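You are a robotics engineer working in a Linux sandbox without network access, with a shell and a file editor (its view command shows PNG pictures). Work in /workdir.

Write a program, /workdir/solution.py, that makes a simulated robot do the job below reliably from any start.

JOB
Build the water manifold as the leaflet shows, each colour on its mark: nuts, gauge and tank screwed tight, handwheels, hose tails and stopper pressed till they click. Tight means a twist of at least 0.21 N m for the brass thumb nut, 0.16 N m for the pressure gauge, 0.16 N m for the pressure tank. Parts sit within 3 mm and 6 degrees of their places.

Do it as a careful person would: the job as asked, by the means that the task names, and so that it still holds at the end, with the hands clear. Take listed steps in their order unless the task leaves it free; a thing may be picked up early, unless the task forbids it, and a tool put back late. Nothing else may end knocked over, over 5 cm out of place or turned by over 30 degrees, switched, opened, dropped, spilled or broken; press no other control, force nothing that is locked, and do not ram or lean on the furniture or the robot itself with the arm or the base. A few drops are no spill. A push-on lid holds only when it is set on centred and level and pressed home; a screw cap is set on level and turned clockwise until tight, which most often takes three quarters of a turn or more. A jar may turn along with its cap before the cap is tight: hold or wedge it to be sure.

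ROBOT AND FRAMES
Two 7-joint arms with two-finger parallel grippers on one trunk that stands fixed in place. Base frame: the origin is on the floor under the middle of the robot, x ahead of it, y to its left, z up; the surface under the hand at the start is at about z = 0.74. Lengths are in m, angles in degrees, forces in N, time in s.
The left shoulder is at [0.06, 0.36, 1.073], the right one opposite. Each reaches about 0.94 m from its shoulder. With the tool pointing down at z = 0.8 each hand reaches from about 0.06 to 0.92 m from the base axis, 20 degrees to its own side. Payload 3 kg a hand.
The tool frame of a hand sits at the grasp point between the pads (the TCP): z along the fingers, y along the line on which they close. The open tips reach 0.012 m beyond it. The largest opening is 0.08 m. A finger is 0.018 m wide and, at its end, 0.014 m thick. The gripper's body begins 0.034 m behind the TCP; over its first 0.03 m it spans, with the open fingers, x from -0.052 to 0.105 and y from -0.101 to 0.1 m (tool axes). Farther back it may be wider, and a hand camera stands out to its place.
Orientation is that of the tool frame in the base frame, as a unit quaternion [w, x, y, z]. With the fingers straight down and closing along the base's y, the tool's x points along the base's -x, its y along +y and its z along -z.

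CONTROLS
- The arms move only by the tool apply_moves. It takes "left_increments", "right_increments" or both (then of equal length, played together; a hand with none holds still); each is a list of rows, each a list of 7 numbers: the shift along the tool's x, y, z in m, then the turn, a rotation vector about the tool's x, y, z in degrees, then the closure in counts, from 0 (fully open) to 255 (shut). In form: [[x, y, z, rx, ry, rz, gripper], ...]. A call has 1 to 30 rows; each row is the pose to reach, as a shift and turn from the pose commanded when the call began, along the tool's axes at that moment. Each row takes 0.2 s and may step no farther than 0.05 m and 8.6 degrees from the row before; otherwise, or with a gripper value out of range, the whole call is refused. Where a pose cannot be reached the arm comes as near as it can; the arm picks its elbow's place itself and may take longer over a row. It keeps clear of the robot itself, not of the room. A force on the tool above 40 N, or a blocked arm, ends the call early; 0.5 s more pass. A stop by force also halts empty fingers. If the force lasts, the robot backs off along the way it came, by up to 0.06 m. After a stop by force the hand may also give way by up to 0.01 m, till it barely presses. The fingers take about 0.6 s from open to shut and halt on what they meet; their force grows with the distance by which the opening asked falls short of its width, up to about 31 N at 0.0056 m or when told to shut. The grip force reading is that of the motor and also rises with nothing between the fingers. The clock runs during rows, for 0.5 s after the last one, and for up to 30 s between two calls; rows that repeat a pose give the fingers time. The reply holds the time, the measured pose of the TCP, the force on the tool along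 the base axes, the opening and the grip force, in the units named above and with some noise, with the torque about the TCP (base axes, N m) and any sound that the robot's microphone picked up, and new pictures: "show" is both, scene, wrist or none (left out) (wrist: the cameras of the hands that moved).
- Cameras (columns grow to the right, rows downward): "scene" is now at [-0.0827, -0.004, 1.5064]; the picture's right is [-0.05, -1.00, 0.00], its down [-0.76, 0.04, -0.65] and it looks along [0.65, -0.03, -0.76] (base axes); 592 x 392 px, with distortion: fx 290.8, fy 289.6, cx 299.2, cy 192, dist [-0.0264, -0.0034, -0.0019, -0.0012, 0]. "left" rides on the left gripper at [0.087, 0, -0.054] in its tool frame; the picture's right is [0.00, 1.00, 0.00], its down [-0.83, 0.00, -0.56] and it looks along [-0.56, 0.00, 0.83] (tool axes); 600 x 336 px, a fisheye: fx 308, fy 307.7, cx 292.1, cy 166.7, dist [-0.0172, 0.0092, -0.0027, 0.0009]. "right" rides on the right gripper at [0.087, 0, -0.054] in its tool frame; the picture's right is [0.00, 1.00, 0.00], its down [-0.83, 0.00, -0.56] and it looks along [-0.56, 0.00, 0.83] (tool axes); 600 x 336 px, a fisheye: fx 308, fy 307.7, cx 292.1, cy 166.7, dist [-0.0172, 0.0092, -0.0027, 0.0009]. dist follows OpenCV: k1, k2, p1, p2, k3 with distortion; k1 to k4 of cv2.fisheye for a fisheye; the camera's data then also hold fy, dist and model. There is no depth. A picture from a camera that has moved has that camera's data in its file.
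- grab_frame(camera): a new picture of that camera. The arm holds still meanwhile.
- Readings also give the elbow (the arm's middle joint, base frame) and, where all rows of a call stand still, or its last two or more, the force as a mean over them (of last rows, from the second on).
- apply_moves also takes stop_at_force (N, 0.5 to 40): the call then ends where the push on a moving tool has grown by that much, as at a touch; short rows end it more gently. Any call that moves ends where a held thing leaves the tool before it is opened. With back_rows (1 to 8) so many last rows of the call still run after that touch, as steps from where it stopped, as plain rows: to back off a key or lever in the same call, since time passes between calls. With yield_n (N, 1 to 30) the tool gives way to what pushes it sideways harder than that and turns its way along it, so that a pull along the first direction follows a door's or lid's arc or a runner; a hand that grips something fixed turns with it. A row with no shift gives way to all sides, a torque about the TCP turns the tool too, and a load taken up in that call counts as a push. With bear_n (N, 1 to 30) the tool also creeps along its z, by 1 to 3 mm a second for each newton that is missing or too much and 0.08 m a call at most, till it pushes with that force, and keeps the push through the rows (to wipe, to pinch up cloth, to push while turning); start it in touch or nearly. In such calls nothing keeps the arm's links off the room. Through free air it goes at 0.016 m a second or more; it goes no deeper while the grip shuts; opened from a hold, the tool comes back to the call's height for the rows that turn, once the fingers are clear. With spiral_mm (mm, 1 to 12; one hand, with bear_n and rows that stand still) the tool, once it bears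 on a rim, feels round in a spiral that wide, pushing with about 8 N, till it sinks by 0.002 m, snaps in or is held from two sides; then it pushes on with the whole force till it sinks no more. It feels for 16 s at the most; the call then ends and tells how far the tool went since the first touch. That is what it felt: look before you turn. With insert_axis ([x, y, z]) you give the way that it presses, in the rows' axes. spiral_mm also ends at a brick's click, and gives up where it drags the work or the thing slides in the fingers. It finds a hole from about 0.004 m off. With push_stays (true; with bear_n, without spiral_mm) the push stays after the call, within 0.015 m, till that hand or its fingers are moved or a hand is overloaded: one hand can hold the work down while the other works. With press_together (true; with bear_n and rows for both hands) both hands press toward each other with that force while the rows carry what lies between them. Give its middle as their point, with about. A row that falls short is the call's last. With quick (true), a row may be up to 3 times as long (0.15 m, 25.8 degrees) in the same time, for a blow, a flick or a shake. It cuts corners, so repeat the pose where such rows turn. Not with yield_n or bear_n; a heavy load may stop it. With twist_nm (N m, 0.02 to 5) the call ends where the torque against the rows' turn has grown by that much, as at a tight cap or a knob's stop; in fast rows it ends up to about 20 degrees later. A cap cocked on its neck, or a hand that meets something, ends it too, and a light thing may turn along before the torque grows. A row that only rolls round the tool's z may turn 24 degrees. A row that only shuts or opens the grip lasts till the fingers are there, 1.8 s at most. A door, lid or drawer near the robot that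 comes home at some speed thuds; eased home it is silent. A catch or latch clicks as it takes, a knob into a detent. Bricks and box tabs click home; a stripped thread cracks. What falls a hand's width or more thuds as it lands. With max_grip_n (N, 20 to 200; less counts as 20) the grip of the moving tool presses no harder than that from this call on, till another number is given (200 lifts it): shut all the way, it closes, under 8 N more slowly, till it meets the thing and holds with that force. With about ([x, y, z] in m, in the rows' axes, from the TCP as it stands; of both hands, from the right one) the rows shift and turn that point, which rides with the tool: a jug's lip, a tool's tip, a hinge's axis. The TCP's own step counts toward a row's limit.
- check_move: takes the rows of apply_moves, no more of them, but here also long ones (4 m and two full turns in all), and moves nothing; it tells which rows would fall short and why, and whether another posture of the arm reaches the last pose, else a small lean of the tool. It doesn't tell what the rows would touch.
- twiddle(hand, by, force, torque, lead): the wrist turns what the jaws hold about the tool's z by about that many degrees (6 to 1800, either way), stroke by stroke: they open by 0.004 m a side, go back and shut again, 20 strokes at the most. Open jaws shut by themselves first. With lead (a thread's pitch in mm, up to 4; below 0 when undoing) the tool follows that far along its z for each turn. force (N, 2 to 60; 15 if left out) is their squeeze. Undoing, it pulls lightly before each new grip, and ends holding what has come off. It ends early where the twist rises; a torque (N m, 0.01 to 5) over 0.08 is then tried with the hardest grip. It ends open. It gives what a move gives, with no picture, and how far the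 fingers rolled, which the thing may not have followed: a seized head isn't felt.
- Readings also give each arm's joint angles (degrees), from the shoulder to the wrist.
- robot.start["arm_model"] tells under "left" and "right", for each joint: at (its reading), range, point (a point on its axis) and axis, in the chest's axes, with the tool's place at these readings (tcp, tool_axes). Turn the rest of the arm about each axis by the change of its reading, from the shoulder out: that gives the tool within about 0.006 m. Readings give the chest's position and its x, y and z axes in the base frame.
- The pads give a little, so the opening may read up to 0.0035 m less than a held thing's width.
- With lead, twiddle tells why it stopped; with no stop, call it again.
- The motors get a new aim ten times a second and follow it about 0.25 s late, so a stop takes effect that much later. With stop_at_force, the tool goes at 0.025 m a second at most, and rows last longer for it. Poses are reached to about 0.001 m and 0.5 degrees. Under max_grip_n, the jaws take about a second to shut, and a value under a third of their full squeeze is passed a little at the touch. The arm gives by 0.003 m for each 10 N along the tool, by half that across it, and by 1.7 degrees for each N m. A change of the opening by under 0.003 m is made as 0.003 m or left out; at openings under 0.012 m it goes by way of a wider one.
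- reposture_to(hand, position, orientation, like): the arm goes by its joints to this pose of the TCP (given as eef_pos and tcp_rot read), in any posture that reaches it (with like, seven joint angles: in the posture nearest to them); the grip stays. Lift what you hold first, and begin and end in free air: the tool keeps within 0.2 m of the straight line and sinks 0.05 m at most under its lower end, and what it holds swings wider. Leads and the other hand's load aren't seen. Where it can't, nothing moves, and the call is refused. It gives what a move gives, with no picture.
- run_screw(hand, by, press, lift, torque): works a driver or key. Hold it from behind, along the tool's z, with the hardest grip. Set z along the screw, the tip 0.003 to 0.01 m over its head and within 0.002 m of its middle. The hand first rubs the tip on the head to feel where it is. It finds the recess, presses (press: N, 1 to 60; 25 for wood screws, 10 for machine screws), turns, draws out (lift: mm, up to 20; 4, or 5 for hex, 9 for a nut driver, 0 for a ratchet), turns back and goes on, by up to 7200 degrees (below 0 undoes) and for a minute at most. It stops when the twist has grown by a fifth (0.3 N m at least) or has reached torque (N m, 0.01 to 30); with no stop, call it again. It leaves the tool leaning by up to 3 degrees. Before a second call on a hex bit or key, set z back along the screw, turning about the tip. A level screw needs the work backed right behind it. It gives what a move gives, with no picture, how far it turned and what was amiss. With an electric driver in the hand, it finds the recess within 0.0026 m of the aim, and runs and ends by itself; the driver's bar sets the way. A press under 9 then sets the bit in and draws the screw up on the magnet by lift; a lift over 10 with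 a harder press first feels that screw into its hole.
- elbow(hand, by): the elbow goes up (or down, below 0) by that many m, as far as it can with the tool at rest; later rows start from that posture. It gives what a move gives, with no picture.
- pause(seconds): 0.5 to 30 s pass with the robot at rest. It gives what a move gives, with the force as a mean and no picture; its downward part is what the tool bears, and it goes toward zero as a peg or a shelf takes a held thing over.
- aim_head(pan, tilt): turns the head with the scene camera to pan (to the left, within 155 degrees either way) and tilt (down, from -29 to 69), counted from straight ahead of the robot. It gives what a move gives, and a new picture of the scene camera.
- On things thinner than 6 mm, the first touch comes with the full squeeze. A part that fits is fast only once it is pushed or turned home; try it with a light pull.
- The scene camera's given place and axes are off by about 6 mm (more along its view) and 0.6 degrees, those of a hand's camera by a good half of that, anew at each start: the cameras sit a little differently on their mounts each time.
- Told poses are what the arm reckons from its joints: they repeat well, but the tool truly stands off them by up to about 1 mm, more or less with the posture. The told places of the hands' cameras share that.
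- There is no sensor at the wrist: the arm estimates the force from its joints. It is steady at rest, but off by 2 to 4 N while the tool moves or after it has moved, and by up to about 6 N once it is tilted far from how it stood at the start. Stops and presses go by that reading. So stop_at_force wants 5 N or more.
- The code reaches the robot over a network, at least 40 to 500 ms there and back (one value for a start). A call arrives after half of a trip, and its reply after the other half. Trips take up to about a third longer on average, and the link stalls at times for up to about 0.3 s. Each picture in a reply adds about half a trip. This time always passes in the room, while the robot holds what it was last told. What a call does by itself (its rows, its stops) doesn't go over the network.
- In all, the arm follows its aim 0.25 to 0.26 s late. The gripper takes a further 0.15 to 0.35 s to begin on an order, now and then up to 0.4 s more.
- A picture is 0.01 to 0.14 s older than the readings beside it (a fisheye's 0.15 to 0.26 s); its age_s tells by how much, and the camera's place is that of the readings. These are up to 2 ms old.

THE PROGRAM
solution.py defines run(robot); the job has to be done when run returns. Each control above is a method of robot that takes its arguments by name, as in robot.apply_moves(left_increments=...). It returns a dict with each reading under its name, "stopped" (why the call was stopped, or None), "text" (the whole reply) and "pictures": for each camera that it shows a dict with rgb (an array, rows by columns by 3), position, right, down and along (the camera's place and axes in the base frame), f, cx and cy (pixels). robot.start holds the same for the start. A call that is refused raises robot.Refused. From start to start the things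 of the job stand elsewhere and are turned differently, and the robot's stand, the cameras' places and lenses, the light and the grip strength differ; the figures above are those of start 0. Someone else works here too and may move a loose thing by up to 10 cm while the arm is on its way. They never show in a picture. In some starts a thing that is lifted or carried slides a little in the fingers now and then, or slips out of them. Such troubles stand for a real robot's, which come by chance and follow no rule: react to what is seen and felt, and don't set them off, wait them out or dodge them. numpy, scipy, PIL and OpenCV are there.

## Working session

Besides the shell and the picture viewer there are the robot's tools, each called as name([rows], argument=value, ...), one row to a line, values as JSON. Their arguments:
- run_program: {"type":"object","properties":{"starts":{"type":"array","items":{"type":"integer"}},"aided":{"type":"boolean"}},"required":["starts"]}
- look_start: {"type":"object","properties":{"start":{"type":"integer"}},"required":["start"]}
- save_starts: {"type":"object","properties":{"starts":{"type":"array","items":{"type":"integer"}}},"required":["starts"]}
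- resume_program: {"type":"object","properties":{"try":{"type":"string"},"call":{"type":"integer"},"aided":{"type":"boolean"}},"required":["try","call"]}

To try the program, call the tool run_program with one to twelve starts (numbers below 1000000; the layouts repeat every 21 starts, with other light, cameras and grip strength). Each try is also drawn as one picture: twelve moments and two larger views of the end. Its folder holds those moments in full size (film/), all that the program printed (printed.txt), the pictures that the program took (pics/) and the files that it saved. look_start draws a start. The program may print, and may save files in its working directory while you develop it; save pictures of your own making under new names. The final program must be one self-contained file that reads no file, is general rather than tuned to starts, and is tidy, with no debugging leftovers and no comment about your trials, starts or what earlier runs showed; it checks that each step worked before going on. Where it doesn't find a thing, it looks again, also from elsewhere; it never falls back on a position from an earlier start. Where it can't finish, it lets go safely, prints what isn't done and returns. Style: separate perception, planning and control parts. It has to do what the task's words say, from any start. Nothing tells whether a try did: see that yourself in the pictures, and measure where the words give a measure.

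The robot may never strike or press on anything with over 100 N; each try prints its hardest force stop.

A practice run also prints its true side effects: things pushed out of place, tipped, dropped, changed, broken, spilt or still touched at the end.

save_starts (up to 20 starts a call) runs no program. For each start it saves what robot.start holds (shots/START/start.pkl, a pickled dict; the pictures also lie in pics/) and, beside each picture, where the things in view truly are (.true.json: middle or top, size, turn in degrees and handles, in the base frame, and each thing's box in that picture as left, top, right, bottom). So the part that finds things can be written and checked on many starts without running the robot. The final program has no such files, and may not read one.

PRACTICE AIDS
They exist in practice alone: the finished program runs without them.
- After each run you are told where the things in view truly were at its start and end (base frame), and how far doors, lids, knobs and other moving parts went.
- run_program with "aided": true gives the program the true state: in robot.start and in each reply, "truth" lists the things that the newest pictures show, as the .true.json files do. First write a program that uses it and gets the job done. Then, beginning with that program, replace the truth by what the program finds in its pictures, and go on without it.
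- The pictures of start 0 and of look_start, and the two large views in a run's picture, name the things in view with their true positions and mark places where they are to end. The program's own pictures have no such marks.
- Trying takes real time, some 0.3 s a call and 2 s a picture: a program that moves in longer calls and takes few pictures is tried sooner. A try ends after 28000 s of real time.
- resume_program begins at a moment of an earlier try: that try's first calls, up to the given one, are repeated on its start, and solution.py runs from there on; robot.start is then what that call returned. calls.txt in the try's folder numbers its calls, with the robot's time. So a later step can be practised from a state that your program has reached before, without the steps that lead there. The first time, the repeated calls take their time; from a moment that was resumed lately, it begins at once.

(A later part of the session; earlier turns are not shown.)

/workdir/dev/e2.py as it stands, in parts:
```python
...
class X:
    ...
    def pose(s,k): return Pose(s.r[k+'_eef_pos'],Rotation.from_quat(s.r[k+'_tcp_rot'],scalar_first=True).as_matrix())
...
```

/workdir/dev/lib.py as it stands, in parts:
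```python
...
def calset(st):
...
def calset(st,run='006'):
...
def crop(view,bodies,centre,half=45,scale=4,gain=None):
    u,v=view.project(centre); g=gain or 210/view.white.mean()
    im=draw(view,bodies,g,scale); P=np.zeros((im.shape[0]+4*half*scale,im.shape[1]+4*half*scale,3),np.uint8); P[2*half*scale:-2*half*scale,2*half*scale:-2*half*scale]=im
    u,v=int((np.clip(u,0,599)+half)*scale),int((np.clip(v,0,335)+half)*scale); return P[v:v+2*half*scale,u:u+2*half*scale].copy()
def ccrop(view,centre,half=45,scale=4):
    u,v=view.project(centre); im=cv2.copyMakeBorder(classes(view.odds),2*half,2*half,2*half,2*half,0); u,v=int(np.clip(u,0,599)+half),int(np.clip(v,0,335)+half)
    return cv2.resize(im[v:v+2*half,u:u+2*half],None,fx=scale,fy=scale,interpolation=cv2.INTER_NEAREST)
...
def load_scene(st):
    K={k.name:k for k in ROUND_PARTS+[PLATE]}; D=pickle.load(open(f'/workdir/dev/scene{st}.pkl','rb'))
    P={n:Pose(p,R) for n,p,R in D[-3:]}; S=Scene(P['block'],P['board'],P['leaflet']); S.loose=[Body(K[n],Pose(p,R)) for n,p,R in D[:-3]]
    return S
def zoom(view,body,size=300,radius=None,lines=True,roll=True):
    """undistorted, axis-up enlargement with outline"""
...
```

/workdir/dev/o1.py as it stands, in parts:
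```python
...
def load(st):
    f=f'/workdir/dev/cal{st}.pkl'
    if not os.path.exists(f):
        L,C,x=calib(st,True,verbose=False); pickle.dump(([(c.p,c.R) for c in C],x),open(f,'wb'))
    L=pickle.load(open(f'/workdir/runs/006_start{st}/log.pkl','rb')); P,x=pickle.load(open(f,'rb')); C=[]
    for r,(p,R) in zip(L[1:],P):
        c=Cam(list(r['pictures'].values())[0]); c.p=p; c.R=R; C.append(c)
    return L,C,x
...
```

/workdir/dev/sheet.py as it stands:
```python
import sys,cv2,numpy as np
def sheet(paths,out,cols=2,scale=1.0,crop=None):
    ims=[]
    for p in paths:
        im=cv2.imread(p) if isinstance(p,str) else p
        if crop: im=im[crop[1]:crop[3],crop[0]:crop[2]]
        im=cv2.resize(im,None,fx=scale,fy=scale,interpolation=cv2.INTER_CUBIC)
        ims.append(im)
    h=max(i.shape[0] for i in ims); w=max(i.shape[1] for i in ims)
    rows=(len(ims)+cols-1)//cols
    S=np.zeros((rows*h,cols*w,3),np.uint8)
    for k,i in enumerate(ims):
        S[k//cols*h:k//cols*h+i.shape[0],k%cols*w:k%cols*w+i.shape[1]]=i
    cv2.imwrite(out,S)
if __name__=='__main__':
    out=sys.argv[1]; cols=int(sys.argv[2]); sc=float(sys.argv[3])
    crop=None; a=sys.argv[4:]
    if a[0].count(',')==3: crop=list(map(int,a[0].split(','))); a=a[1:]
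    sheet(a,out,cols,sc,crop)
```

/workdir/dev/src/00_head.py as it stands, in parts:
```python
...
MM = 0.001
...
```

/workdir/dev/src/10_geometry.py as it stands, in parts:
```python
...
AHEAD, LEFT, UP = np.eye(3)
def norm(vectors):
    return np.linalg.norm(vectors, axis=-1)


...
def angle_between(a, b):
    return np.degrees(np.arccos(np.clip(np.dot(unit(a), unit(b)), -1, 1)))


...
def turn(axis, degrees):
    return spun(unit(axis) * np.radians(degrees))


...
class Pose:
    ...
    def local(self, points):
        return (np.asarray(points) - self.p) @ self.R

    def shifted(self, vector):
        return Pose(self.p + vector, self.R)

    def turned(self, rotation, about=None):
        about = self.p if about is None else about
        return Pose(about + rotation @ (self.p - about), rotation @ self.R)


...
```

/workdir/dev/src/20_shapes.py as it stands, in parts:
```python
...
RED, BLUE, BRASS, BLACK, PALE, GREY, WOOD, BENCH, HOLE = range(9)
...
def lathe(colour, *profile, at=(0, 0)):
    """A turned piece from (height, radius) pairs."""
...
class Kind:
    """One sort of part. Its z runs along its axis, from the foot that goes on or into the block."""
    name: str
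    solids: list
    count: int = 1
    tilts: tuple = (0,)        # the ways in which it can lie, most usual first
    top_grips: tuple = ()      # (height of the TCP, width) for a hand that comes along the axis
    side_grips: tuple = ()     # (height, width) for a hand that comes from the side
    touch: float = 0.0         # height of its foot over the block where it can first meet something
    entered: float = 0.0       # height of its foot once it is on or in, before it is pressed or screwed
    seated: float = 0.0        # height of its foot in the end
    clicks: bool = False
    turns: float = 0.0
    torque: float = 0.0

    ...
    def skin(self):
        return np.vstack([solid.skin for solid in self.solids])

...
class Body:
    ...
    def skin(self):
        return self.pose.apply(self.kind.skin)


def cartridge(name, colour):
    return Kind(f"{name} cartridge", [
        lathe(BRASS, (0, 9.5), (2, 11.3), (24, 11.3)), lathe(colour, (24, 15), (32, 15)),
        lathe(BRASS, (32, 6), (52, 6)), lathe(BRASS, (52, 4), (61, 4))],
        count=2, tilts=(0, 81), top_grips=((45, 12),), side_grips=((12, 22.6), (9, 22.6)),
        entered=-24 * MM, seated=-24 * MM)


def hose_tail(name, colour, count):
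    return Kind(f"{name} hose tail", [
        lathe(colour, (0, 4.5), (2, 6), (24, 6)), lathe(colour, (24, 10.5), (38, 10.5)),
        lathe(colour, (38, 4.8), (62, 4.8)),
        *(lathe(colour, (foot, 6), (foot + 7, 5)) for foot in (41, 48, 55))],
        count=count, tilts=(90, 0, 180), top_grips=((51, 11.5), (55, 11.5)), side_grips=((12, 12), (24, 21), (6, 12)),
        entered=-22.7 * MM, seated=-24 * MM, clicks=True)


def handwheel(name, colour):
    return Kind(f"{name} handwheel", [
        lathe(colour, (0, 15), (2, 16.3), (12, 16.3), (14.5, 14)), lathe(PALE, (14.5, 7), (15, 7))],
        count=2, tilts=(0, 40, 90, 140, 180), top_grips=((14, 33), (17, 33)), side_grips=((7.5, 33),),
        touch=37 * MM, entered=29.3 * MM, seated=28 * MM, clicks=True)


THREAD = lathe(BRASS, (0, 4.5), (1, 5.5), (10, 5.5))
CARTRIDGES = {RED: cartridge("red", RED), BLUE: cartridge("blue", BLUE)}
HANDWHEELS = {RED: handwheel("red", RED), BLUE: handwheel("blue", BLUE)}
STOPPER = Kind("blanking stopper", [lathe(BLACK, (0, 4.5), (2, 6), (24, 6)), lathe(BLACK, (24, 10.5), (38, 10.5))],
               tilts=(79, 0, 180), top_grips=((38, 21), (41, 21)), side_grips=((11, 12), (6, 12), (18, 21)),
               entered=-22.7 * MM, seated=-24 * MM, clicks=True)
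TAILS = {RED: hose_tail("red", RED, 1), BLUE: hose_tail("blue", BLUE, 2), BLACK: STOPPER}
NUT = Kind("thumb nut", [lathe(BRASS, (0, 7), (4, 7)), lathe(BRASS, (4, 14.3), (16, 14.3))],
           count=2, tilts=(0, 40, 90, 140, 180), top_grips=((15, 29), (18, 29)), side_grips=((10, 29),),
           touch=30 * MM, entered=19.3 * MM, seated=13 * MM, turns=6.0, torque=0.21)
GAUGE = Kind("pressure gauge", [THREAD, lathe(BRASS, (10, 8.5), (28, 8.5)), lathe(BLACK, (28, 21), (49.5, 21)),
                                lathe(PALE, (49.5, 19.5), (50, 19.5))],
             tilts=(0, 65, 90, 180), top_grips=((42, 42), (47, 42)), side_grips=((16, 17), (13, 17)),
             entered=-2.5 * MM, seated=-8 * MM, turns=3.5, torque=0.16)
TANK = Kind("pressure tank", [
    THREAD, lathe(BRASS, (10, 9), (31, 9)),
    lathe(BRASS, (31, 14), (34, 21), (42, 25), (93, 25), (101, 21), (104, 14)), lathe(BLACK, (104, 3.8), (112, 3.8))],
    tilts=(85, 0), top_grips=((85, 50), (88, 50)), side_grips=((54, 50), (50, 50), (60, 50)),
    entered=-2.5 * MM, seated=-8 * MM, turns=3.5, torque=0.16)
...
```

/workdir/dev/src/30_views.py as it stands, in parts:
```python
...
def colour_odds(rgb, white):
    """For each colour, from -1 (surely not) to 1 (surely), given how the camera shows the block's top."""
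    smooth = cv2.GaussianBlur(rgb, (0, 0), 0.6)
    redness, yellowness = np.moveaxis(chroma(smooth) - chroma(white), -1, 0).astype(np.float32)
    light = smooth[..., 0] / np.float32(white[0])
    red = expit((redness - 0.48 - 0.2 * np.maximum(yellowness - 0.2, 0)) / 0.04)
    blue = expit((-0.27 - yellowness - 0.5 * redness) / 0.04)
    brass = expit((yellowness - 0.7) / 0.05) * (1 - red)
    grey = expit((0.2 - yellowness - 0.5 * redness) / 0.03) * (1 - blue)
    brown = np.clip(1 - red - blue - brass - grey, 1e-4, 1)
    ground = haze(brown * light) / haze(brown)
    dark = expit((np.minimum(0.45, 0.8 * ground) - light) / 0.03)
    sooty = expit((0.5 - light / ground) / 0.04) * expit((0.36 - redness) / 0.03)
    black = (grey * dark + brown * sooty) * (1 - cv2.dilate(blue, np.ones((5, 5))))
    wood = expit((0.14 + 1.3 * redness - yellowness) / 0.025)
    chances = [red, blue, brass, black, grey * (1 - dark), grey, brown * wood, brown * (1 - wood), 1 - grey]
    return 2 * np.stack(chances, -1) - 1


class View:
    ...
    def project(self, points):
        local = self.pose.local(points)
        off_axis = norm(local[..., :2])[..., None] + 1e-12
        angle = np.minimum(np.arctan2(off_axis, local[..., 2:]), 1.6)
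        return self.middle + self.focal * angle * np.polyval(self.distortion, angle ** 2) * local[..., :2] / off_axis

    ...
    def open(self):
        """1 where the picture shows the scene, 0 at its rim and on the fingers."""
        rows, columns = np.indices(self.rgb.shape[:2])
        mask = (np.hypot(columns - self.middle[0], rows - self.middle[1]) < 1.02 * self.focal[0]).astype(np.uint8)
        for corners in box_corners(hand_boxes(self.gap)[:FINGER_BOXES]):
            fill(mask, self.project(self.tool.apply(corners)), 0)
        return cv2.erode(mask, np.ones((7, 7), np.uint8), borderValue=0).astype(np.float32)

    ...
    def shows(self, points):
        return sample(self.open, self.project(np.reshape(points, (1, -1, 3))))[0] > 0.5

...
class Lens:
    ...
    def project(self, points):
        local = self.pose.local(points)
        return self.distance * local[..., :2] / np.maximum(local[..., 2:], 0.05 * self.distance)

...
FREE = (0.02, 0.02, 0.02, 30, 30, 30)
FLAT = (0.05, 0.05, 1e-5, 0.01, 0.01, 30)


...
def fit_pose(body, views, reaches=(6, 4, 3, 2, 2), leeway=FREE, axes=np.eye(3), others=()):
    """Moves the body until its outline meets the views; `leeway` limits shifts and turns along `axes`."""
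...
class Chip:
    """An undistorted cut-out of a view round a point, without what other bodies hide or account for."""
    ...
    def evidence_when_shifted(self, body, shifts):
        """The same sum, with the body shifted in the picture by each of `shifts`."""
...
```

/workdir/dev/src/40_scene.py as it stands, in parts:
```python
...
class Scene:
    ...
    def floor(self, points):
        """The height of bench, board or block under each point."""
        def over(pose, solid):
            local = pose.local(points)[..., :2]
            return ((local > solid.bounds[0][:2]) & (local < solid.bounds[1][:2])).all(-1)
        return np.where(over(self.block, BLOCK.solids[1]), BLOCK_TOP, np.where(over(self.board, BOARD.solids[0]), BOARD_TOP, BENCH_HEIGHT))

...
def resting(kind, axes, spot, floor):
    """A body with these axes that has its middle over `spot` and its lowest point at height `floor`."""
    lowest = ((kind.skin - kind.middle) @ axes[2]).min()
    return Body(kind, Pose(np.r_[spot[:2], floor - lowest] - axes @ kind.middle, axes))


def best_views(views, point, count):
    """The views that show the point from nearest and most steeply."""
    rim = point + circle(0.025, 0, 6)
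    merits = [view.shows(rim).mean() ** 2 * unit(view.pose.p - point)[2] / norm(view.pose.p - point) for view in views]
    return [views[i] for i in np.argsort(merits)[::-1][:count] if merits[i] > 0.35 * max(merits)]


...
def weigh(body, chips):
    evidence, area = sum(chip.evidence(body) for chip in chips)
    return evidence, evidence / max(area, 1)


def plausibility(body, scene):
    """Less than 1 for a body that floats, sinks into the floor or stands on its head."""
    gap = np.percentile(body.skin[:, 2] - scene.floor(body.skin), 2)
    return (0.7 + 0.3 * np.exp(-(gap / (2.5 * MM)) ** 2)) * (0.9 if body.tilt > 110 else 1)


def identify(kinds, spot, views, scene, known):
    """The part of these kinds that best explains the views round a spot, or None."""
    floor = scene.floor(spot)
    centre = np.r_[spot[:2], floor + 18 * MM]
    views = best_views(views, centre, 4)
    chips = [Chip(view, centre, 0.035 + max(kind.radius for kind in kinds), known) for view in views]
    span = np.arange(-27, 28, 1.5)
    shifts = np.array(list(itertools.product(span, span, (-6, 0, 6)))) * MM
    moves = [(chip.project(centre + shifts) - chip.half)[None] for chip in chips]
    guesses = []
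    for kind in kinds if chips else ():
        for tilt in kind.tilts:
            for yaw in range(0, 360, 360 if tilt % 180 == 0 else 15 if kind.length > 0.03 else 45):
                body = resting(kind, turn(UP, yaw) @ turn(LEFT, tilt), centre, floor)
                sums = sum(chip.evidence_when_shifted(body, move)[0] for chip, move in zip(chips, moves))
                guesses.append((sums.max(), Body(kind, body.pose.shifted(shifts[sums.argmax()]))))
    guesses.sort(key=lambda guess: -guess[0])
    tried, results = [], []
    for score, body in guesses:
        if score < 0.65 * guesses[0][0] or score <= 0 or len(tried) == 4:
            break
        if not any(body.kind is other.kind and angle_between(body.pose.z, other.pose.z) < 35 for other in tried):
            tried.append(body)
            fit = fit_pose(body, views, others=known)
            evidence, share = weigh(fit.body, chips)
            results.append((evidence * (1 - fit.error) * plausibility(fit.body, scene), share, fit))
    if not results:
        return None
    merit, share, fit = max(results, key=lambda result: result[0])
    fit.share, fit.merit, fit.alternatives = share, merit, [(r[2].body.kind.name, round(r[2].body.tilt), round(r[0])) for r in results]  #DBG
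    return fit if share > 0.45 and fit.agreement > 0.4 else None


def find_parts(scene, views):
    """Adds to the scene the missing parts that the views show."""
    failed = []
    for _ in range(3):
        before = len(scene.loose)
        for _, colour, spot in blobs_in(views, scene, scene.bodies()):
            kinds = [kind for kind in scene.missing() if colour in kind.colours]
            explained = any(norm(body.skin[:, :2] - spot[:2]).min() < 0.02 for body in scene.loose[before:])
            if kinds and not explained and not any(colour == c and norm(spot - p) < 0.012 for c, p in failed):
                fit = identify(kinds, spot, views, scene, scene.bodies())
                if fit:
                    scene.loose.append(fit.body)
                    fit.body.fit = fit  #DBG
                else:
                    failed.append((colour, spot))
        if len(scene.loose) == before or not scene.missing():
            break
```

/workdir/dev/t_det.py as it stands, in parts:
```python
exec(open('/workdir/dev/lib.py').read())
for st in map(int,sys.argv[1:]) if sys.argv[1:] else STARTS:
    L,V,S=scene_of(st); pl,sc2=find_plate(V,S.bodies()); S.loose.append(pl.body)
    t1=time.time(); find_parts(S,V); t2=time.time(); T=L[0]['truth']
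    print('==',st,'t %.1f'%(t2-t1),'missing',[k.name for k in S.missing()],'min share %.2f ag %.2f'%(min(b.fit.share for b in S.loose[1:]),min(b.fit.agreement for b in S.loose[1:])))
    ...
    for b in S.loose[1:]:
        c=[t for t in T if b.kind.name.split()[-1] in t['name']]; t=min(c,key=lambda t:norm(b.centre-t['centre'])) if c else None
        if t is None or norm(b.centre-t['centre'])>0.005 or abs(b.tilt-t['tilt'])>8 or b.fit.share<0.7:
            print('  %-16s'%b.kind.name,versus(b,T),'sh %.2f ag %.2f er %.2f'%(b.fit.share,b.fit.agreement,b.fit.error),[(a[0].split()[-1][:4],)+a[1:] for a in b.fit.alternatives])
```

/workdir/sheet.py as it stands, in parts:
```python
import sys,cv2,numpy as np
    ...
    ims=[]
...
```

```bash
cd /workdir && python3 - <<'E'
s=open('dev/src/20_shapes.py').read()
def rep(a,b):
    global s
    assert a in s,a
    s=s.replace(a,b)
rep('''lathe(colour, (24, 15), (32, 15)),
        lathe(BRASS, (32, 6), (52, 6)), lathe(BRASS, (52, 4), (61, 4))]''','''lathe(colour, (24, 14.9), (31.5, 14.9)),
        lathe(BRASS, (31.5, 5.7), (51, 5.7)), lathe(BRASS, (51, 4), (60.5, 4))]''')
rep('''lathe(colour, (0, 15), (2, 16.3), (12, 16.3), (14.5, 14)), lathe(PALE, (14.5, 7), (15, 7))''','''lathe(colour, (0, 15.2), (3, 16.7), (12, 16.7), (14.5, 15.1)), lathe(PALE, (14.5, 6.7), (15, 6.7))''')
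rep("THREAD = lathe(BRASS, (0, 4.5), (1, 5.5), (10, 5.5))","THREAD = lathe(BRASS, (0, 4.7), (1, 5.7), (12, 5.7))")
rep("[lathe(BLACK, (0, 4.5), (2, 6), (24, 6)), lathe(BLACK, (24, 10.5), (38, 10.5))]","[lathe(BLACK, (0, 4.3), (2, 5.8), (24.3, 5.8)), lathe(BLACK, (24.3, 10.3), (37.7, 10.3))]")
rep("[lathe(BRASS, (0, 7), (4, 7)), lathe(BRASS, (4, 14.3), (16, 14.3))]","[lathe(BRASS, (0, 7), (6.2, 7)), lathe(BRASS, (6.2, 14.3), (15.3, 14.3))]")
rep('''lathe(BRASS, (10, 8.5), (28, 8.5)), lathe(BLACK, (28, 21), (49.5, 21)),
                                lathe(PALE, (49.5, 19.5), (50, 19.5))]''','''lathe(BRASS, (12, 8.4), (31.4, 8.4)), lathe(BLACK, (31.4, 20.6), (49.5, 20.6)),
                                lathe(PALE, (49.5, 19.2), (50, 19.2))]''')
rep('''    THREAD, lathe(BRASS, (10, 9), (31, 9)),
    lathe(BRASS, (31, 14), (34, 21), (42, 25), (93, 25), (101, 21), (104, 14)), lathe(BLACK, (104, 3.8), (112, 3.8))],''','''    THREAD, lathe(BRASS, (12, 9), (32, 9)), lathe(BLACK, (101, 3.8), (111.6, 3.8)),
    lathe(BRASS, (32, 11), (36, 19), (40, 23.6), (44, 25.1), (89, 25.1), (93, 23.6), (97, 19), (101, 11))],''')
open('dev/src/20_shapes.py','w').write(s)
E
python3 - <<'E'
exec(open('/workdir/dev/lib.py').read())
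ims=[]
for st in (10,13,15):
    L,V,B,C=calset(st,'007'); S=load_scene(st)
    for b in [b for b in S.loose if 'tail' in b.kind.name]:
        vs=sorted([v for v in V if v.shows(b.skin).mean()>0.95 and norm(v.pose.p-b.centre)<0.2],key=lambda v:norm(v.pose.p-b.centre))[:2]
        if not vs: continue
        r=Body(b.kind,b.pose.turned(turn(b.pose.x,180),b.centre))
        fs=[fit_pose(x,vs,(8,6,4,3,2,2)) for x in (b,r)]; print(st,[(round(f.agreement,2),round(f.error,2)) for f in fs],[round(norm(v.pose.p-b.centre),3) for v in vs])
        f=min(fs,key=lambda f:f.error)
        ims+=[zoom(vs[0],f.body,600,lines=l)[:,170:430] for l in (0,1)]
sheet(ims[:6],'/workdir/v/a.png',6)
E
```

```text
10 [(0.81, np.float64(0.5)), (0.61, np.float64(0.58))] [np.float64(0.12)]
10 [(0.85, np.float64(0.42)), (0.71, np.float64(0.57))] [np.float64(0.122)]
13 [(0.91, np.float64(0.33)), (0.75, np.float64(0.52))] [np.float64(0.157)]
13 [(0.83, np.float64(0.42)), (0.72, np.float64(0.58))] [np.float64(0.12)]
```

View /workdir/v/a.png

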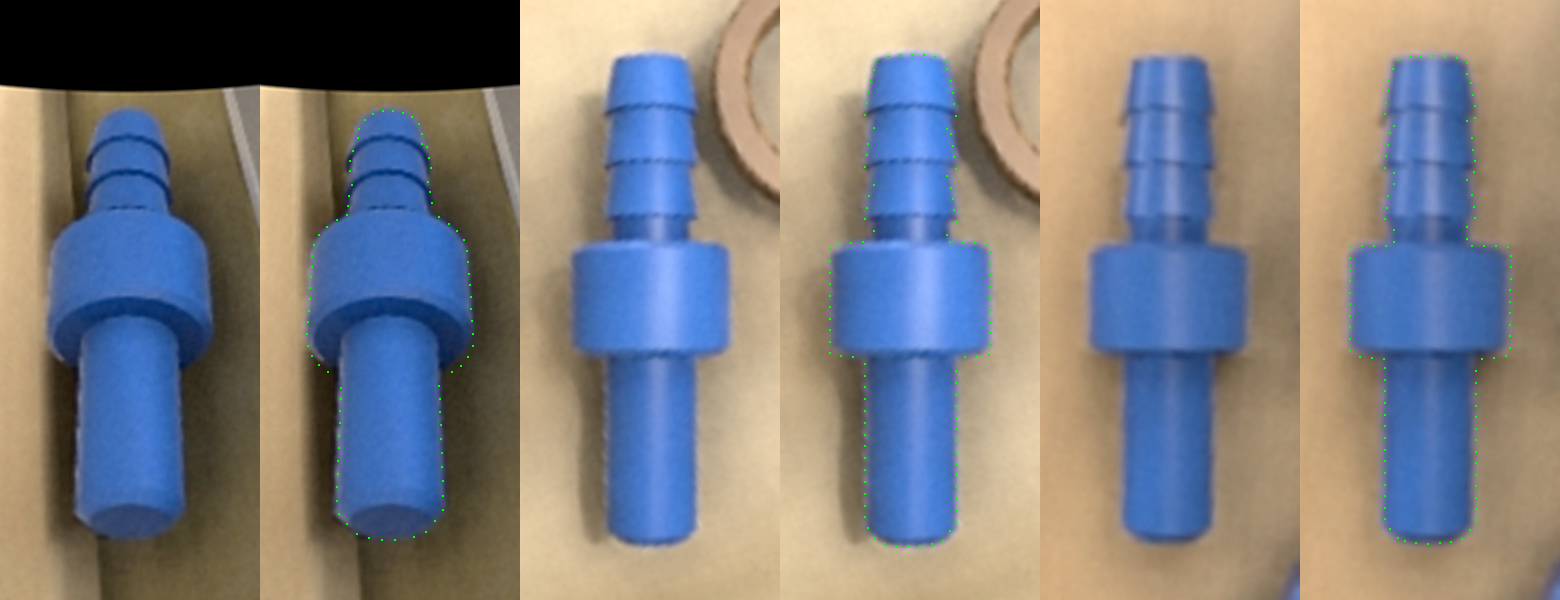

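```bash
cd /workdir && python3 - <<'E'
s=open('dev/src/20_shapes.py').read()
a=s.index("        lathe(colour, (0, 4.5), (2, 6), (24, 6))"); b=s.index("        count=count, tilts=(90")
s=s[:a]+'''        lathe(colour, (0, 4.5), (1.5, 5.8), (24.3, 5.8)), lathe(colour, (24.3, 10.2), (37.8, 10.2)),
        lathe(colour, (37.8, 4.7), (62, 4.7)), *(lathe(colour, (foot, 5.9), (foot + 7, 4.8)) for foot in (41, 48, 55))],
'''+s[b:]
open('dev/src/20_shapes.py','w').write(s)
E
sed -i "s/if t is None or norm(b.centre-t\['centre'\])>0.005 or abs(b.tilt-t\['tilt'\])>8 or b.fit.share<0.7:/if (t is not None and (norm(b.centre-t['centre'])>0.005 or abs(b.tilt-t['tilt'])>8)) or b.fit.share<0.5 or b.fit.agreement<0.6:/" dev/t_det.py
cat >> dev/t_det.py <<'E'
    for t in T:
        if 'block' not in t['name'] and min(norm(b.centre-t['centre']) for b in S.loose)>0.01: print('   UNSEEN',t['name'],t['centre'],t['tilt'],S.board.local(t['centre']),sum(v.shows(np.array(t['centre']))[0] for v in V))
E
export OMP_NUM_THREADS=1; (python3 dev/t_det.py 0 1 3 4 5 6 > /tmp/a.txt & python3 dev/t_det.py 7 9 10 13 15 16 > /tmp/b.txt; wait); cat /tmp/a.txt /tmp/b.txt
```

```text
== 0 t 10.1 missing [] min share 0.63 ag 0.55
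  pressure gauge   c=[0.72 0.07 0.76] tilt 1 yaw -125 sh 0.94 ag 0.55 er 0.57 [('gaug', 1, 2302)]
== 1 t 10.7 missing [] min share 0.54 ag 0.53
  red cartridge    d=[ 0.6 -0.5  1.3] tilt 2/0 yaw -79/45 sh 0.68 ag 0.58 er 0.56 [('cart', 2, 351), ('hand', 147, 137), ('hand', 144, 136), ('hand', 121, 114)]
  thumb nut        d=[ 0.6  1.4 -0.5] tilt 13/0 yaw -74/104 sh 0.86 ag 0.73 er 0.51 [('nut', 167, 302), ('nut', 151, 469), ('nut', 53, 466), ('nut', 13, 475)]
  thumb nut        d=[1.5 7.  0.7] tilt 102/0 yaw -93/-43 sh 0.54 ag 0.53 er 0.59 [('nut', 102, 124), ('nut', 69, 68), ('nut', 71, 80), ('nut', 119, 56)]
== 3 t 12.6 missing [] min share 0.73 ag 0.70
  blue hose tail   d=[-0.2  0.4  1.1] tilt 101/79 yaw -93/-168 sh 0.98 ag 0.99 er 0.37 [('tail', 78, 689), ('tail', 101, 708), ('hand', 84, 144)]
== 4 t 11.1 missing [] min share 0.49 ag 0.52
  red cartridge    d=[-1.4 -0.7  1.5] tilt 2/0 yaw -56/89 sh 0.49 ag 0.52 er 0.62 [('cart', 2, 213)]
== 5 t 8.4 missing [] min share 0.65 ag 0.64
  blue hose tail   d=[ 1.1 -0.9 -0.6] tilt 81/98 yaw 45/129 sh 0.99 ag 0.83 er 0.44 [('tail', 100, 357), ('tail', 81, 365)]
== 6 t 8.8 missing [] min share 0.47 ag 0.58
  blue cartridge   d=[ 0.2 -0.7 -2.6] tilt 1/0 yaw 152/-180 sh 0.54 ag 0.58 er 0.54 [('cart', 1, 128)]
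  thumb nut        d=[0.2 3.4 0.3] tilt 72/47 yaw -80/69 sh 0.91 ag 0.73 er 0.49 [('nut', 45, 324), ('nut', 142, 147), ('nut', 72, 354), ('nut', 96, 176)]
  red cartridge    d=[-3.2  0.6  1. ] tilt 82/81 yaw 92/-121 sh 0.47 ag 0.84 er 0.39 [('cart', 82, 290)]
== 7 t 11.2 missing [] min share 0.67 ag 0.60
== 9 t 11.0 missing ['thumb nut'] min share 0.52 ag 0.55
  thumb nut        d=[ 3.  -1.2 -0.4] tilt 30/0 yaw 138/168 sh 0.95 ag 0.79 er 0.43 [('nut', 149, 558), ('nut', 30, 609), ('nut', 5, 582), ('nut', 176, 406)]
  pressure gauge   c=[ 0.79 -0.1   0.75] tilt 80 yaw 3 sh 0.52 ag 0.55 er 0.67 [('gaug', 80, 492)]
   UNSEEN brass thumb nut [0.544, 0.273, 0.748] 0 [-0.45 -0.05 -0.  ] 6
== 10 t 7.8 missing [] min share 0.56 ag 0.63
== 13 t 8.0 missing [] min share 0.65 ag 0.64
== 15 t 11.7 missing [] min share 0.61 ag 0.55
  red cartridge    d=[-1.2 -1.6  0.5] tilt 1/0 yaw 107/-84 sh 0.69 ag 0.55 er 0.63 [('cart', 1, 536)]
  thumb nut        d=[ 0.2 -1.2 -2.5] tilt 5/0 yaw -81/142 sh 0.91 ag 0.60 er 0.61 [('nut', 32, 447), ('nut', 5, 506), ('nut', 174, 442), ('nut', 146, 471)]
== 16 t 9.1 missing [] min share 0.61 ag 0.69
  thumb nut        d=[ 1.9 -1.6  2. ] tilt 166/0 yaw -89/-158 sh 0.84 ag 0.83 er 0.36 [('nut', 16, 431), ('nut', 166, 544), ('nut', 144, 302), ('nut', 142, 365)]
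```

```bash
cd /workdir && python3 - <<'E'
exec(open('/workdir/dev/lib.py').read())
ims=[]
for st,p in ((9,[0.544,0.273,0.74]),(1,None),(6,'c')):
    L,V,B,C=calset(st); S=load_scene(st)
    if p is None: b=[b for b in S.loose if b.kind is NUT][1]
    elif p=='c': b=[b for b in S.loose if 'cart' in b.kind.name and b.tilt>60][0]
    else: b=resting(NUT,np.eye(3),np.array(p),p[2])
    vs=best_views(V,b.centre,3); print(len(vs),S.board.local(b.centre))
    for v in (vs*3)[:3]: ims+=[crop(v,[b],b.centre,36,3),ccrop(v,b.centre,36,3)]
sheet(ims,'/workdir/v/a.png',6)
E
```

```text
3 [-0.45 -0.05 -0.  ]
2 [-0.4  -0.13  0.01]
2 [-0.47  0.02  0.01]
```

View /workdir/v/a.png

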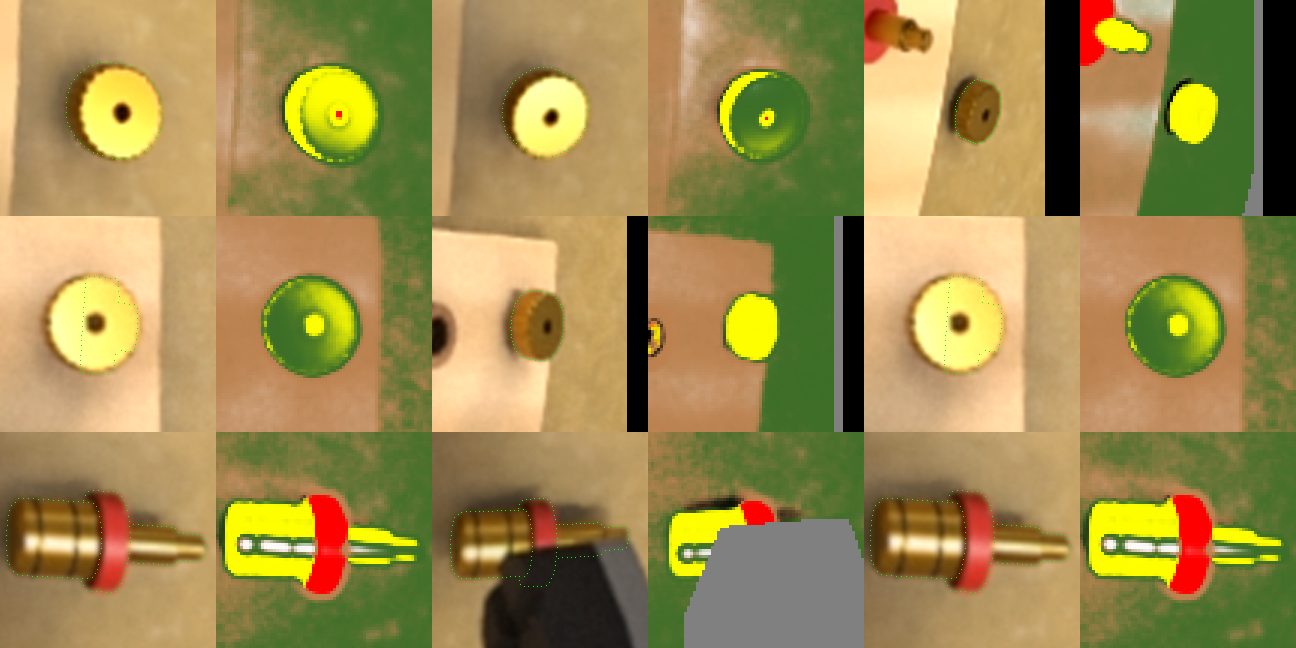

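```bash
cd /workdir && python3 - <<'E'
s=open('dev/src/30_views.py').read()
def rep(a,b):
    global s
    assert a in s,a
    s=s.replace(a,b)
rep('''    black = (grey * dark + brown * sooty) * (1 - cv2.dilate(blue, np.ones((5, 5))))
''','''    black = np.maximum(grey * dark + brown * sooty, expit((0.36 - light / ground) / 0.03) * brass)
    black *= 1 - cv2.dilate(blue, np.ones((5, 5)))
    bright = expit((light / ground - 1.03) / 0.03)
    brass = np.maximum(brass, bright * expit((yellowness - 0.26 - 2.8 * redness) / 0.04) * expit((yellowness - 0.1) / 0.03))
    brass = np.maximum(brass, bright * cv2.morphologyEx(brass, cv2.MORPH_CLOSE, np.ones((9, 9))))
''')
open('dev/src/30_views.py','w').write(s)
s=open('dev/src/20_shapes.py').read()
rep('''[lathe(BRASS, (0, 7), (6.2, 7)), lathe(BRASS, (6.2, 14.3), (15.3, 14.3))]''','''[lathe(BLACK, (0, 3), (0.1, 3)), lathe(BRASS, (0.1, 7), (6.2, 7)),
                         lathe(BRASS, (6.2, 14.3), (15.3, 14.3)), lathe(BLACK, (15.3, 3), (15.4, 3))]''')
open('dev/src/20_shapes.py','w').write(s)
s=open('dev/src/40_scene.py').read()
a=s.index('def plausibility'); b=s.index('def find_parts')
s=s[:a]+'''def plausibility(body, scene):
    """Less than 1 for a body that floats, sinks into the floor, stands on its head or leans."""
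    gap = np.percentile(body.skin[:, 2] - scene.floor(body.skin), 1)
    leans = min(abs(body.tilt - tilt) for tilt in body.kind.rests) > (0.5 if body.kind.length < 0.02 or body.tilt < 30 else 15)
    return (0.7 + 0.3 * np.exp(-(gap / (2.5 * MM)) ** 2)) * (0.85 if body.tilt > 110 else 1) * (0.8 if leans else 1)


def guesses_at(kinds, centre, floor, chips):
    """The few ways in which parts of these kinds would best explain the colours round a spot."""
    span = np.arange(-27, 28, 1.5)
    shifts = np.array(list(itertools.product(span, span, (0, -6, 6)))) * MM
    moves = [(chip.project(centre + shifts) - chip.half)[None] for chip in chips]
    scored = []
    for kind in kinds:
        for tilt in kind.rests + kind.leans:
            for yaw in range(0, 360, 360 if tilt % 180 == 0 else 15 if kind.length > 0.02 else 45):
                body = resting(kind, turn(UP, yaw) @ turn(LEFT, tilt), centre, floor)
                sums = sum(chip.evidence_when_shifted(body, move)[0] for chip, move in zip(chips, moves))
                scored.append((sums.max() * (1 if tilt in kind.rests else 0.85), Body(kind, body.pose.shifted(shifts[sums.argmax()]))))
    scored.sort(key=lambda guess: -guess[0])
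    guesses = []
    for score, body in scored:
        distinct = not any(body.kind is other.kind and angle_between(body.pose.z, other.pose.z) < 35 for other in guesses)
        if score > 0.6 * scored[0][0] > 0 and distinct and len(guesses) < 4:
            guesses.append(body)
    return guesses


def identify(kinds, spot, views, scene, known):
    """The part of these kinds that best explains the views round a spot, or None."""
    centre = np.r_[spot[:2], scene.floor(spot) + 18 * MM]
    views = best_views(views, centre, 4)
    if not views:
        return None
    chips = [Chip(view, centre, 0.035 + max(kind.radius for kind in kinds), known) for view in views]
    fits = []
    for guess in guesses_at(kinds, centre, scene.floor(spot), chips):
        fits.append(fit_pose(guess, views, others=known))
        if round(guess.tilt) % 180 == 0:
            flat = resting(guess.kind, guess.pose.R, fits[-1].body.centre, scene.floor(fits[-1].body.centre))
            fits.append(fit_pose(flat, views, (4, 3, 2, 2), STANDING, others=known))
    results = [(weigh(fit.body, chips), fit) for fit in fits]
    results = [(evidence * (1 - fit.error) * plausibility(fit.body, scene), share, fit) for (evidence, share), fit in results]
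    if not results:
        return None
    merit, share, fit = max(results, key=lambda result: result[0])
    fit.share, fit.merit, fit.alternatives = share, merit, [(r[2].body.kind.name, round(r[2].body.tilt), round(r[0])) for r in results]  #DBG
    return fit if share > 0.4 and fit.agreement > 0.35 else None


'''+s[b:]
open('dev/src/40_scene.py','w').write(s)
s=open('dev/src/30_views.py').read()
rep("FLAT = (0.05, 0.05, 1e-5, 0.01, 0.01, 30)\n","FLAT = (0.05, 0.05, 1e-5, 0.005, 0.005, 30)\nSTANDING = (0.02, 0.02, 0.1 * MM, 0.005, 0.005, 1)\n")
open('dev/src/30_views.py','w').write(s)
s=open('dev/src/20_shapes.py').read()
rep("    tilts: tuple = (0,)        # the ways in which it can lie, most usual first\n","    rests: tuple = (0,)        # the tilts at which it rests on a level top\n    leans: tuple = ()          # tilts at which it may lean on something\n")
rep("tilts=(0, 81)","rests=(0, 81), leans=(60, 100)")
rep("tilts=(90, 0, 180)","rests=(0, 90, 180), leans=(70, 110)")
s=s.replace("tilts=(0, 40, 90, 140, 180)","rests=(0, 180), leans=(35, 90, 145)")
rep("tilts=(79, 0, 180)","rests=(0, 79, 180), leans=(100,)")
rep("tilts=(0, 65, 90, 180)","rests=(0, 65, 90, 180)")
rep("tilts=(85, 0)","rests=(0, 90), leans=(75,)")
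open('dev/src/20_shapes.py','w').write(s)
E
export OMP_NUM_THREADS=1; (python3 dev/t_det.py 0 1 3 4 5 6 > /tmp/a.txt & python3 dev/t_det.py 7 9 10 13 15 16 > /tmp/b.txt; wait); cat /tmp/a.txt /tmp/b.txt
```

```text
== 0 t 14.2 missing [] min share 0.68 ag 0.53
  pressure gauge   c=[0.72 0.07 0.76] tilt 0 yaw -132 sh 0.94 ag 0.53 er 0.60 [('gaug', 1, 1834), ('gaug', 0, 2215)]
== 1 t 14.6 missing [] min share 0.59 ag 0.56
  red cartridge    d=[ 0.8 -0.2  0.3] tilt 0/0 yaw -91/45 sh 0.69 ag 0.56 er 0.62 [('cart', 2, 286), ('cart', 0, 328), ('hand', 144, 108), ('hand', 180, 116), ('hand', 146, 111), ('hand', 146, 103)]
== 3 t 15.8 missing [] min share 0.74 ag 0.69
== 4 t 17.0 missing [] min share 0.55 ag 0.56
  red cartridge    d=[-1.3 -0.5  0.3] tilt 0/0 yaw -91/89 sh 0.55 ag 0.56 er 0.64 [('cart', 2, 204), ('cart', 0, 244)]
== 5 t 14.7 missing [] min share 0.67 ag 0.64
  blue hose tail   d=[ 1.1 -0.9 -0.6] tilt 81/98 yaw 45/129 sh 0.99 ag 0.83 er 0.44 [('tail', 100, 366), ('tail', 81, 372), ('tail', 173, 120), ('tail', 180, 126), ('tail', 23, 136), ('tail', 0, 113)]
== 6 t 16.4 missing [] min share 0.52 ag 0.57
  pressure gauge   c=[0.76 0.02 0.77] tilt 0 yaw -17 sh 0.92 ag 0.60 er 0.53 [('gaug', 1, 2076), ('gaug', 0, 2601)]
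  blue cartridge   d=[1.  0.5 0.2] tilt 0/0 yaw 103/-180 sh 0.55 ag 0.57 er 0.58 [('cart', 1, 102), ('cart', 0, 155)]
  thumb nut        d=[-0.2  3.7  0.8] tilt 71/47 yaw -81/69 sh 0.95 ag 0.61 er 0.56 [('nut', 143, 80), ('nut', 71, 228), ('nut', 46, 227), ('nut', 96, 91)]
== 7 t 13.5 missing [] min share 0.65 ag 0.61
== 9 t 12.3 missing [] min share 0.58 ag 0.55
  pressure gauge   c=[ 0.79 -0.1   0.75] tilt 79 yaw 4 sh 0.68 ag 0.55 er 0.66 [('gaug', 79, 638)]
  blue cartridge   d=[ 1.8 -0.3  0.2] tilt 0/0 yaw 94/-138 sh 0.66 ag 0.60 er 0.62 [('cart', 2, 118), ('cart', 0, 159)]
== 10 t 11.3 missing [] min share 0.65 ag 0.58
  blue cartridge   d=[1.3 1.2 0.2] tilt 0/0 yaw 77/35 sh 0.65 ag 0.58 er 0.57 [('cart', 3, 128), ('cart', 0, 171)]
== 13 t 13.1 missing [] min share 0.65 ag 0.37
  pressure gauge   c=[ 0.88 -0.04  0.77] tilt 84 yaw 107 sh 0.99 ag 0.37 er 0.68 [('gaug', 84, 27), ('gaug', 65, 5)]
== 15 t 22.0 missing [] min share 0.62 ag 0.50
  thumb nut        d=[ 0.5 -2.   4.1] tilt 172/0 yaw 114/142 sh 0.89 ag 0.50 er 0.68 [('nut', 174, 312), ('nut', 93, 147), ('nut', 62, 239), ('nut', 172, 329), ('nut', 180, 323)]
  red cartridge    d=[-1.4 -1.7  0.3] tilt 0/0 yaw 158/-84 sh 0.72 ag 0.58 er 0.65 [('cart', 1, 452), ('cart', 0, 535)]
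== 16 t 16.4 missing [] min share 0.63 ag 0.68
```

```bash
cd /workdir && cut -c1-330 runs/011_start0/log.txt | sed -n '1,200p' | grep -A16 "== nut" | cut -c1-420; echo; grep -A14 "== gauge" runs/011_start6/log.txt | cut -c1-380; python3 - <<'E'
import pickle
L=pickle.load(open('/workdir/runs/011_start6/log.pkl','rb'))
for r in L:
    if 'fingers rolled' in r and r['stopped']: print(r['text'][:1500]); print({k:v for k,v in r.items() if k in('fingers rolled','strokes','stopped')}); break
r=[r for r in L if r.get('pictures')][0]; p=r['pictures']['left']; print({k:v for k,v in p.items() if k!='rgb'})
E
```

```text
== nut
gripped gap 0.0279 31.0
lifted 0.0279 [-0.8, 0.3, -1.8]
45 129 apply_moves {'stop_at_force': 6, 'show': 'wrist'} t 66.3 [0.5265, -0.1441, 0.8314] spin 0 gap 0.0277 F [-0.3, -0.8, 2.5] T [0.11, -0.22, 0.11] stopped in row 13 (right hand): the force on the tool changed by as much as was asked; the []
   truth [([0.527, -0.144, 0.826], 0, -166.0, [0.818, 0.834])]
46 219 twiddle {'hand': 'right', 'by': 540, 'force': 20, 'torque': 0.3, 'lead': 2.0} t 106.5 [0.5265, -0.1441, 0.8306] spin -1 gap 0.0437 F [-1.4, 0.9, 0.8] T [-0.28, -0.21, 0.1]  ['fingers rolled: 540.0', 'strokes: 5']
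   truth [([0.527, -0.144, 0.824], 0, 14.0, [0.816, 0.832])]
48 322 twiddle {'hand': 'right', 'by': 540, 'force': 20, 'torque': 0.3, 'lead': 2.0} t 148.4 [0.5255, -0.1446, 0.8301] spin -1 gap 0.0437 F [-1.1, -0.8, -1.7] T [-0.01, -0.07, 0.08]  ['fingers rolled: 540.0', 'strokes: 5']
   truth [([0.527, -0.144, 0.823], 0, -166.0, [0.815, 0.831])]
50 429 twiddle {'hand': 'right', 'by': 540, 'force': 20, 'torque': 0.3, 'lead': 2.0} t 191.6 [0.5255, -0.1445, 0.8296] spin -2 gap 0.0437 F [-1.4, -0.1, -0.4] T [-0.2, -0.33, -0.06]  ['fingers rolled: 540.0', 'strokes: 5']
   truth [([0.527, -0.144, 0.821], 0, 13.0, [0.813, 0.829])]
52 540 twiddle {'hand': 'right', 'by': 540, 'force': 20, 'torque': 0.3, 'lead': 2.0} t 234.7 [0.5262, -0.1444, 0.8292] spin -2 gap 0.0428 F [-2.8, -1.0, 0.4] T [-0.11, -0.33, 0.12]  ['fingers rolled: 540.0', 'strokes: 5']
   truth [([0.527, -0.144, 0.82], 0, -165.0, [0.812, 0.828])]
54 715 twiddle {'hand': 'right', 'by': 540, 'force': 20, 'torque': 0.3, 'lead': 2.0} t 302.5 [0.526, -0.1453, 0.8296] spin 82 gap 0.043 F [-1.4, -0.3, 0.0] T [-0.18, -0.1, 0.1] the twist at the wrist rose to the torque asked for ['fingers rolled: 455.0', 'strokes: 8']
   truth [([0.527, -0.145, 0.82], 0, -168.0, [0.812, 0.828])]
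56 743 twiddle {'hand': 'right', 'by': 90, 'force': 20, 'torque': 0.35, 'lead': 2.0} t 312.7 [0.526, -0.1458, 0.8286] spin -8 gap 0.0441 F [-1.5, -1.1, 0.6] T [0.12, -0.08, -0.07]  ['fingers rolled: 90.0', 'strokes: 2']
   truth [([0.527, -0.145, 0.82], 0, -168.0, [0.812, 0.828])]

== gauge
gripped gap 0.0407 39.6
lifted 0.0407 [-0.9, -1.9, -2.2]
15 45 apply_moves {'stop_at_force': 6, 'show': 'wrist'} t 24.8 [0.5753, -0.2153, 0.8391] spin 0 gap 0.0407 F [-0.4, -1.4, -0.8] T [0.06, -0.06, 0.02] stopped in row 7 (left hand): the force on the tool changed by as much as was asked; the c []
16 114 twiddle {'hand': 'left', 'by': 540, 'force': 20, 'torque': 0.25, 'lead': 2.0} t 56.9 [0.576, -0.2149, 0.837] spin 180 gap 0.063 F [-0.3, -1.1, -0.1] T [0.12, -0.05, -0.01]  ['fingers rolled: 540.0', 'strokes: 4']
   truth []
18 198 twiddle {'hand': 'left', 'by': 540, 'force': 20, 'torque': 0.25, 'lead': 2.0} t 101.1 [0.5758, -0.2148, 0.8345] spin 180 gap 0.0619 F [0.1, -2.9, -1.6] T [0.15, -0.07, -0.11]  ['fingers rolled: 540.0', 'strokes: 4']
   truth []
20 257 twiddle {'hand': 'left', 'by': 540, 'force': 20, 'torque': 0.25, 'lead': 2.0} t 130.3 [0.5763, -0.215, 0.8332] spin 171 gap 0.0623 F [0.7, -1.6, 0.7] T [0.13, 0.0, -0.19] the twist at the wrist rose to the torque asked for ['fingers rolled: 206.0', 'strokes: 3']
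   truth []
26 304 twiddle {'hand': 'left', 'by': 90, 'force': 20, 'torque': 0.35, 'lead': 2.0} t 159.5 [0.5765, -0.2149, 0.8338] spin -6 gap 0.0619 F [-1.1, -2.0, -2.2] T [0.21, -0.19, -0.09] the twist at the wrist rose to the torque asked for ['fingers rolled: 1.0', 'strokes: 2']
   truth []
27 358 twiddle {'hand': 'left', 'by': 90, 'force': 20, 'torque': 0.5, 'lead': 2.0} t 180.2 [0.5759, -0.2154, 0.8332] spin -100 gap 0.0623 F [-0.2, -0.8, -1.7] T [0.06, 0.0, -0.02]  ['fingers rolled: 90.0', 'strokes: 3']
   truth []
28 387 twiddle {'hand': 'left', 'by': 90, 'force': 20, 'torque': 0.7, 'lead': 2.0} t 190.3 [0.5744, -0.2147, 0.8338] spin 170 gap 0.0634 F [0.1, -1.4, -1.4] T [0.08, -0.01, -0.04]  ['fingers rolled: 90.0', 'strokes: 2']
time_s: 130.3
left_eef_pos: [0.5763, -0.215, 0.8332]
left_tcp_rot: [0.005, 0.997, -0.079, 0.004]
left_wrist_force: [0.7, -1.6, 0.7]
left_mean force: [0.58, -1.63, 0.69]
left_wrist_torque: [0.13, 0.0, -0.19]
left_finger_gap: 0.0623
left_gripper_force: 0.0
left_joint angles: [31.4, 62.0, 27.8, 62.4, -28.0, 61.0, -129.5]
left_elbow: [0.3067, 0.164, 1.1569]
right_eef_pos: [0.38, -0.4201, 1.0492]
right_tcp_rot: [0.0, 0.0, 1.0, 0.0]
right_wrist_force: [0.9, -0.2, 0.8]
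right_mean force: [0.79, -0.18, 0.85]
right_wrist_torque: [-0.03, -0.04, 0.11]
right_finger_gap: 0.0799
right_gripper_force: 0.1
right_joint angles: [-4.5, -40.0, -5.9, 158.5, -4.3, 61.4, -7.1]
right_elbow: [-0.0798, -0.3571, 1.3681]
chest position: [-0.0001, 0.0001, 1.073]
chest axes: [[1.0, 0.0, 0.0], [0.0, 1.0, 0.0], [0.0, 0.0, 1.0]]
fingers rolled: 206.0
strokes: 3
stopped: the twist at the wrist rose to the torque asked for
{'stopped': 'the twist at the wrist rose to the torque asked for', 'fingers rolled': 206.0, 'strokes': 3}
{'position': array([0.6755, 0.0196, 0.8845]), 'right': array([ 8.6e-03,  1.0e+00, -9.0e-04]), 'down': array([ 0.8263, -0.0067,  0.5631]), 'along': array([ 0.5631, -0.0056, -0.8264]), 'f': 308.0, 'cx': 292.1, 'cy': 166.7, 'fy': 307.7, 'dist': array([-0.0172,  0.0092, -0.0027,  0.0009]), 'model': 'fisheye', 'age_s': 0.159}
```

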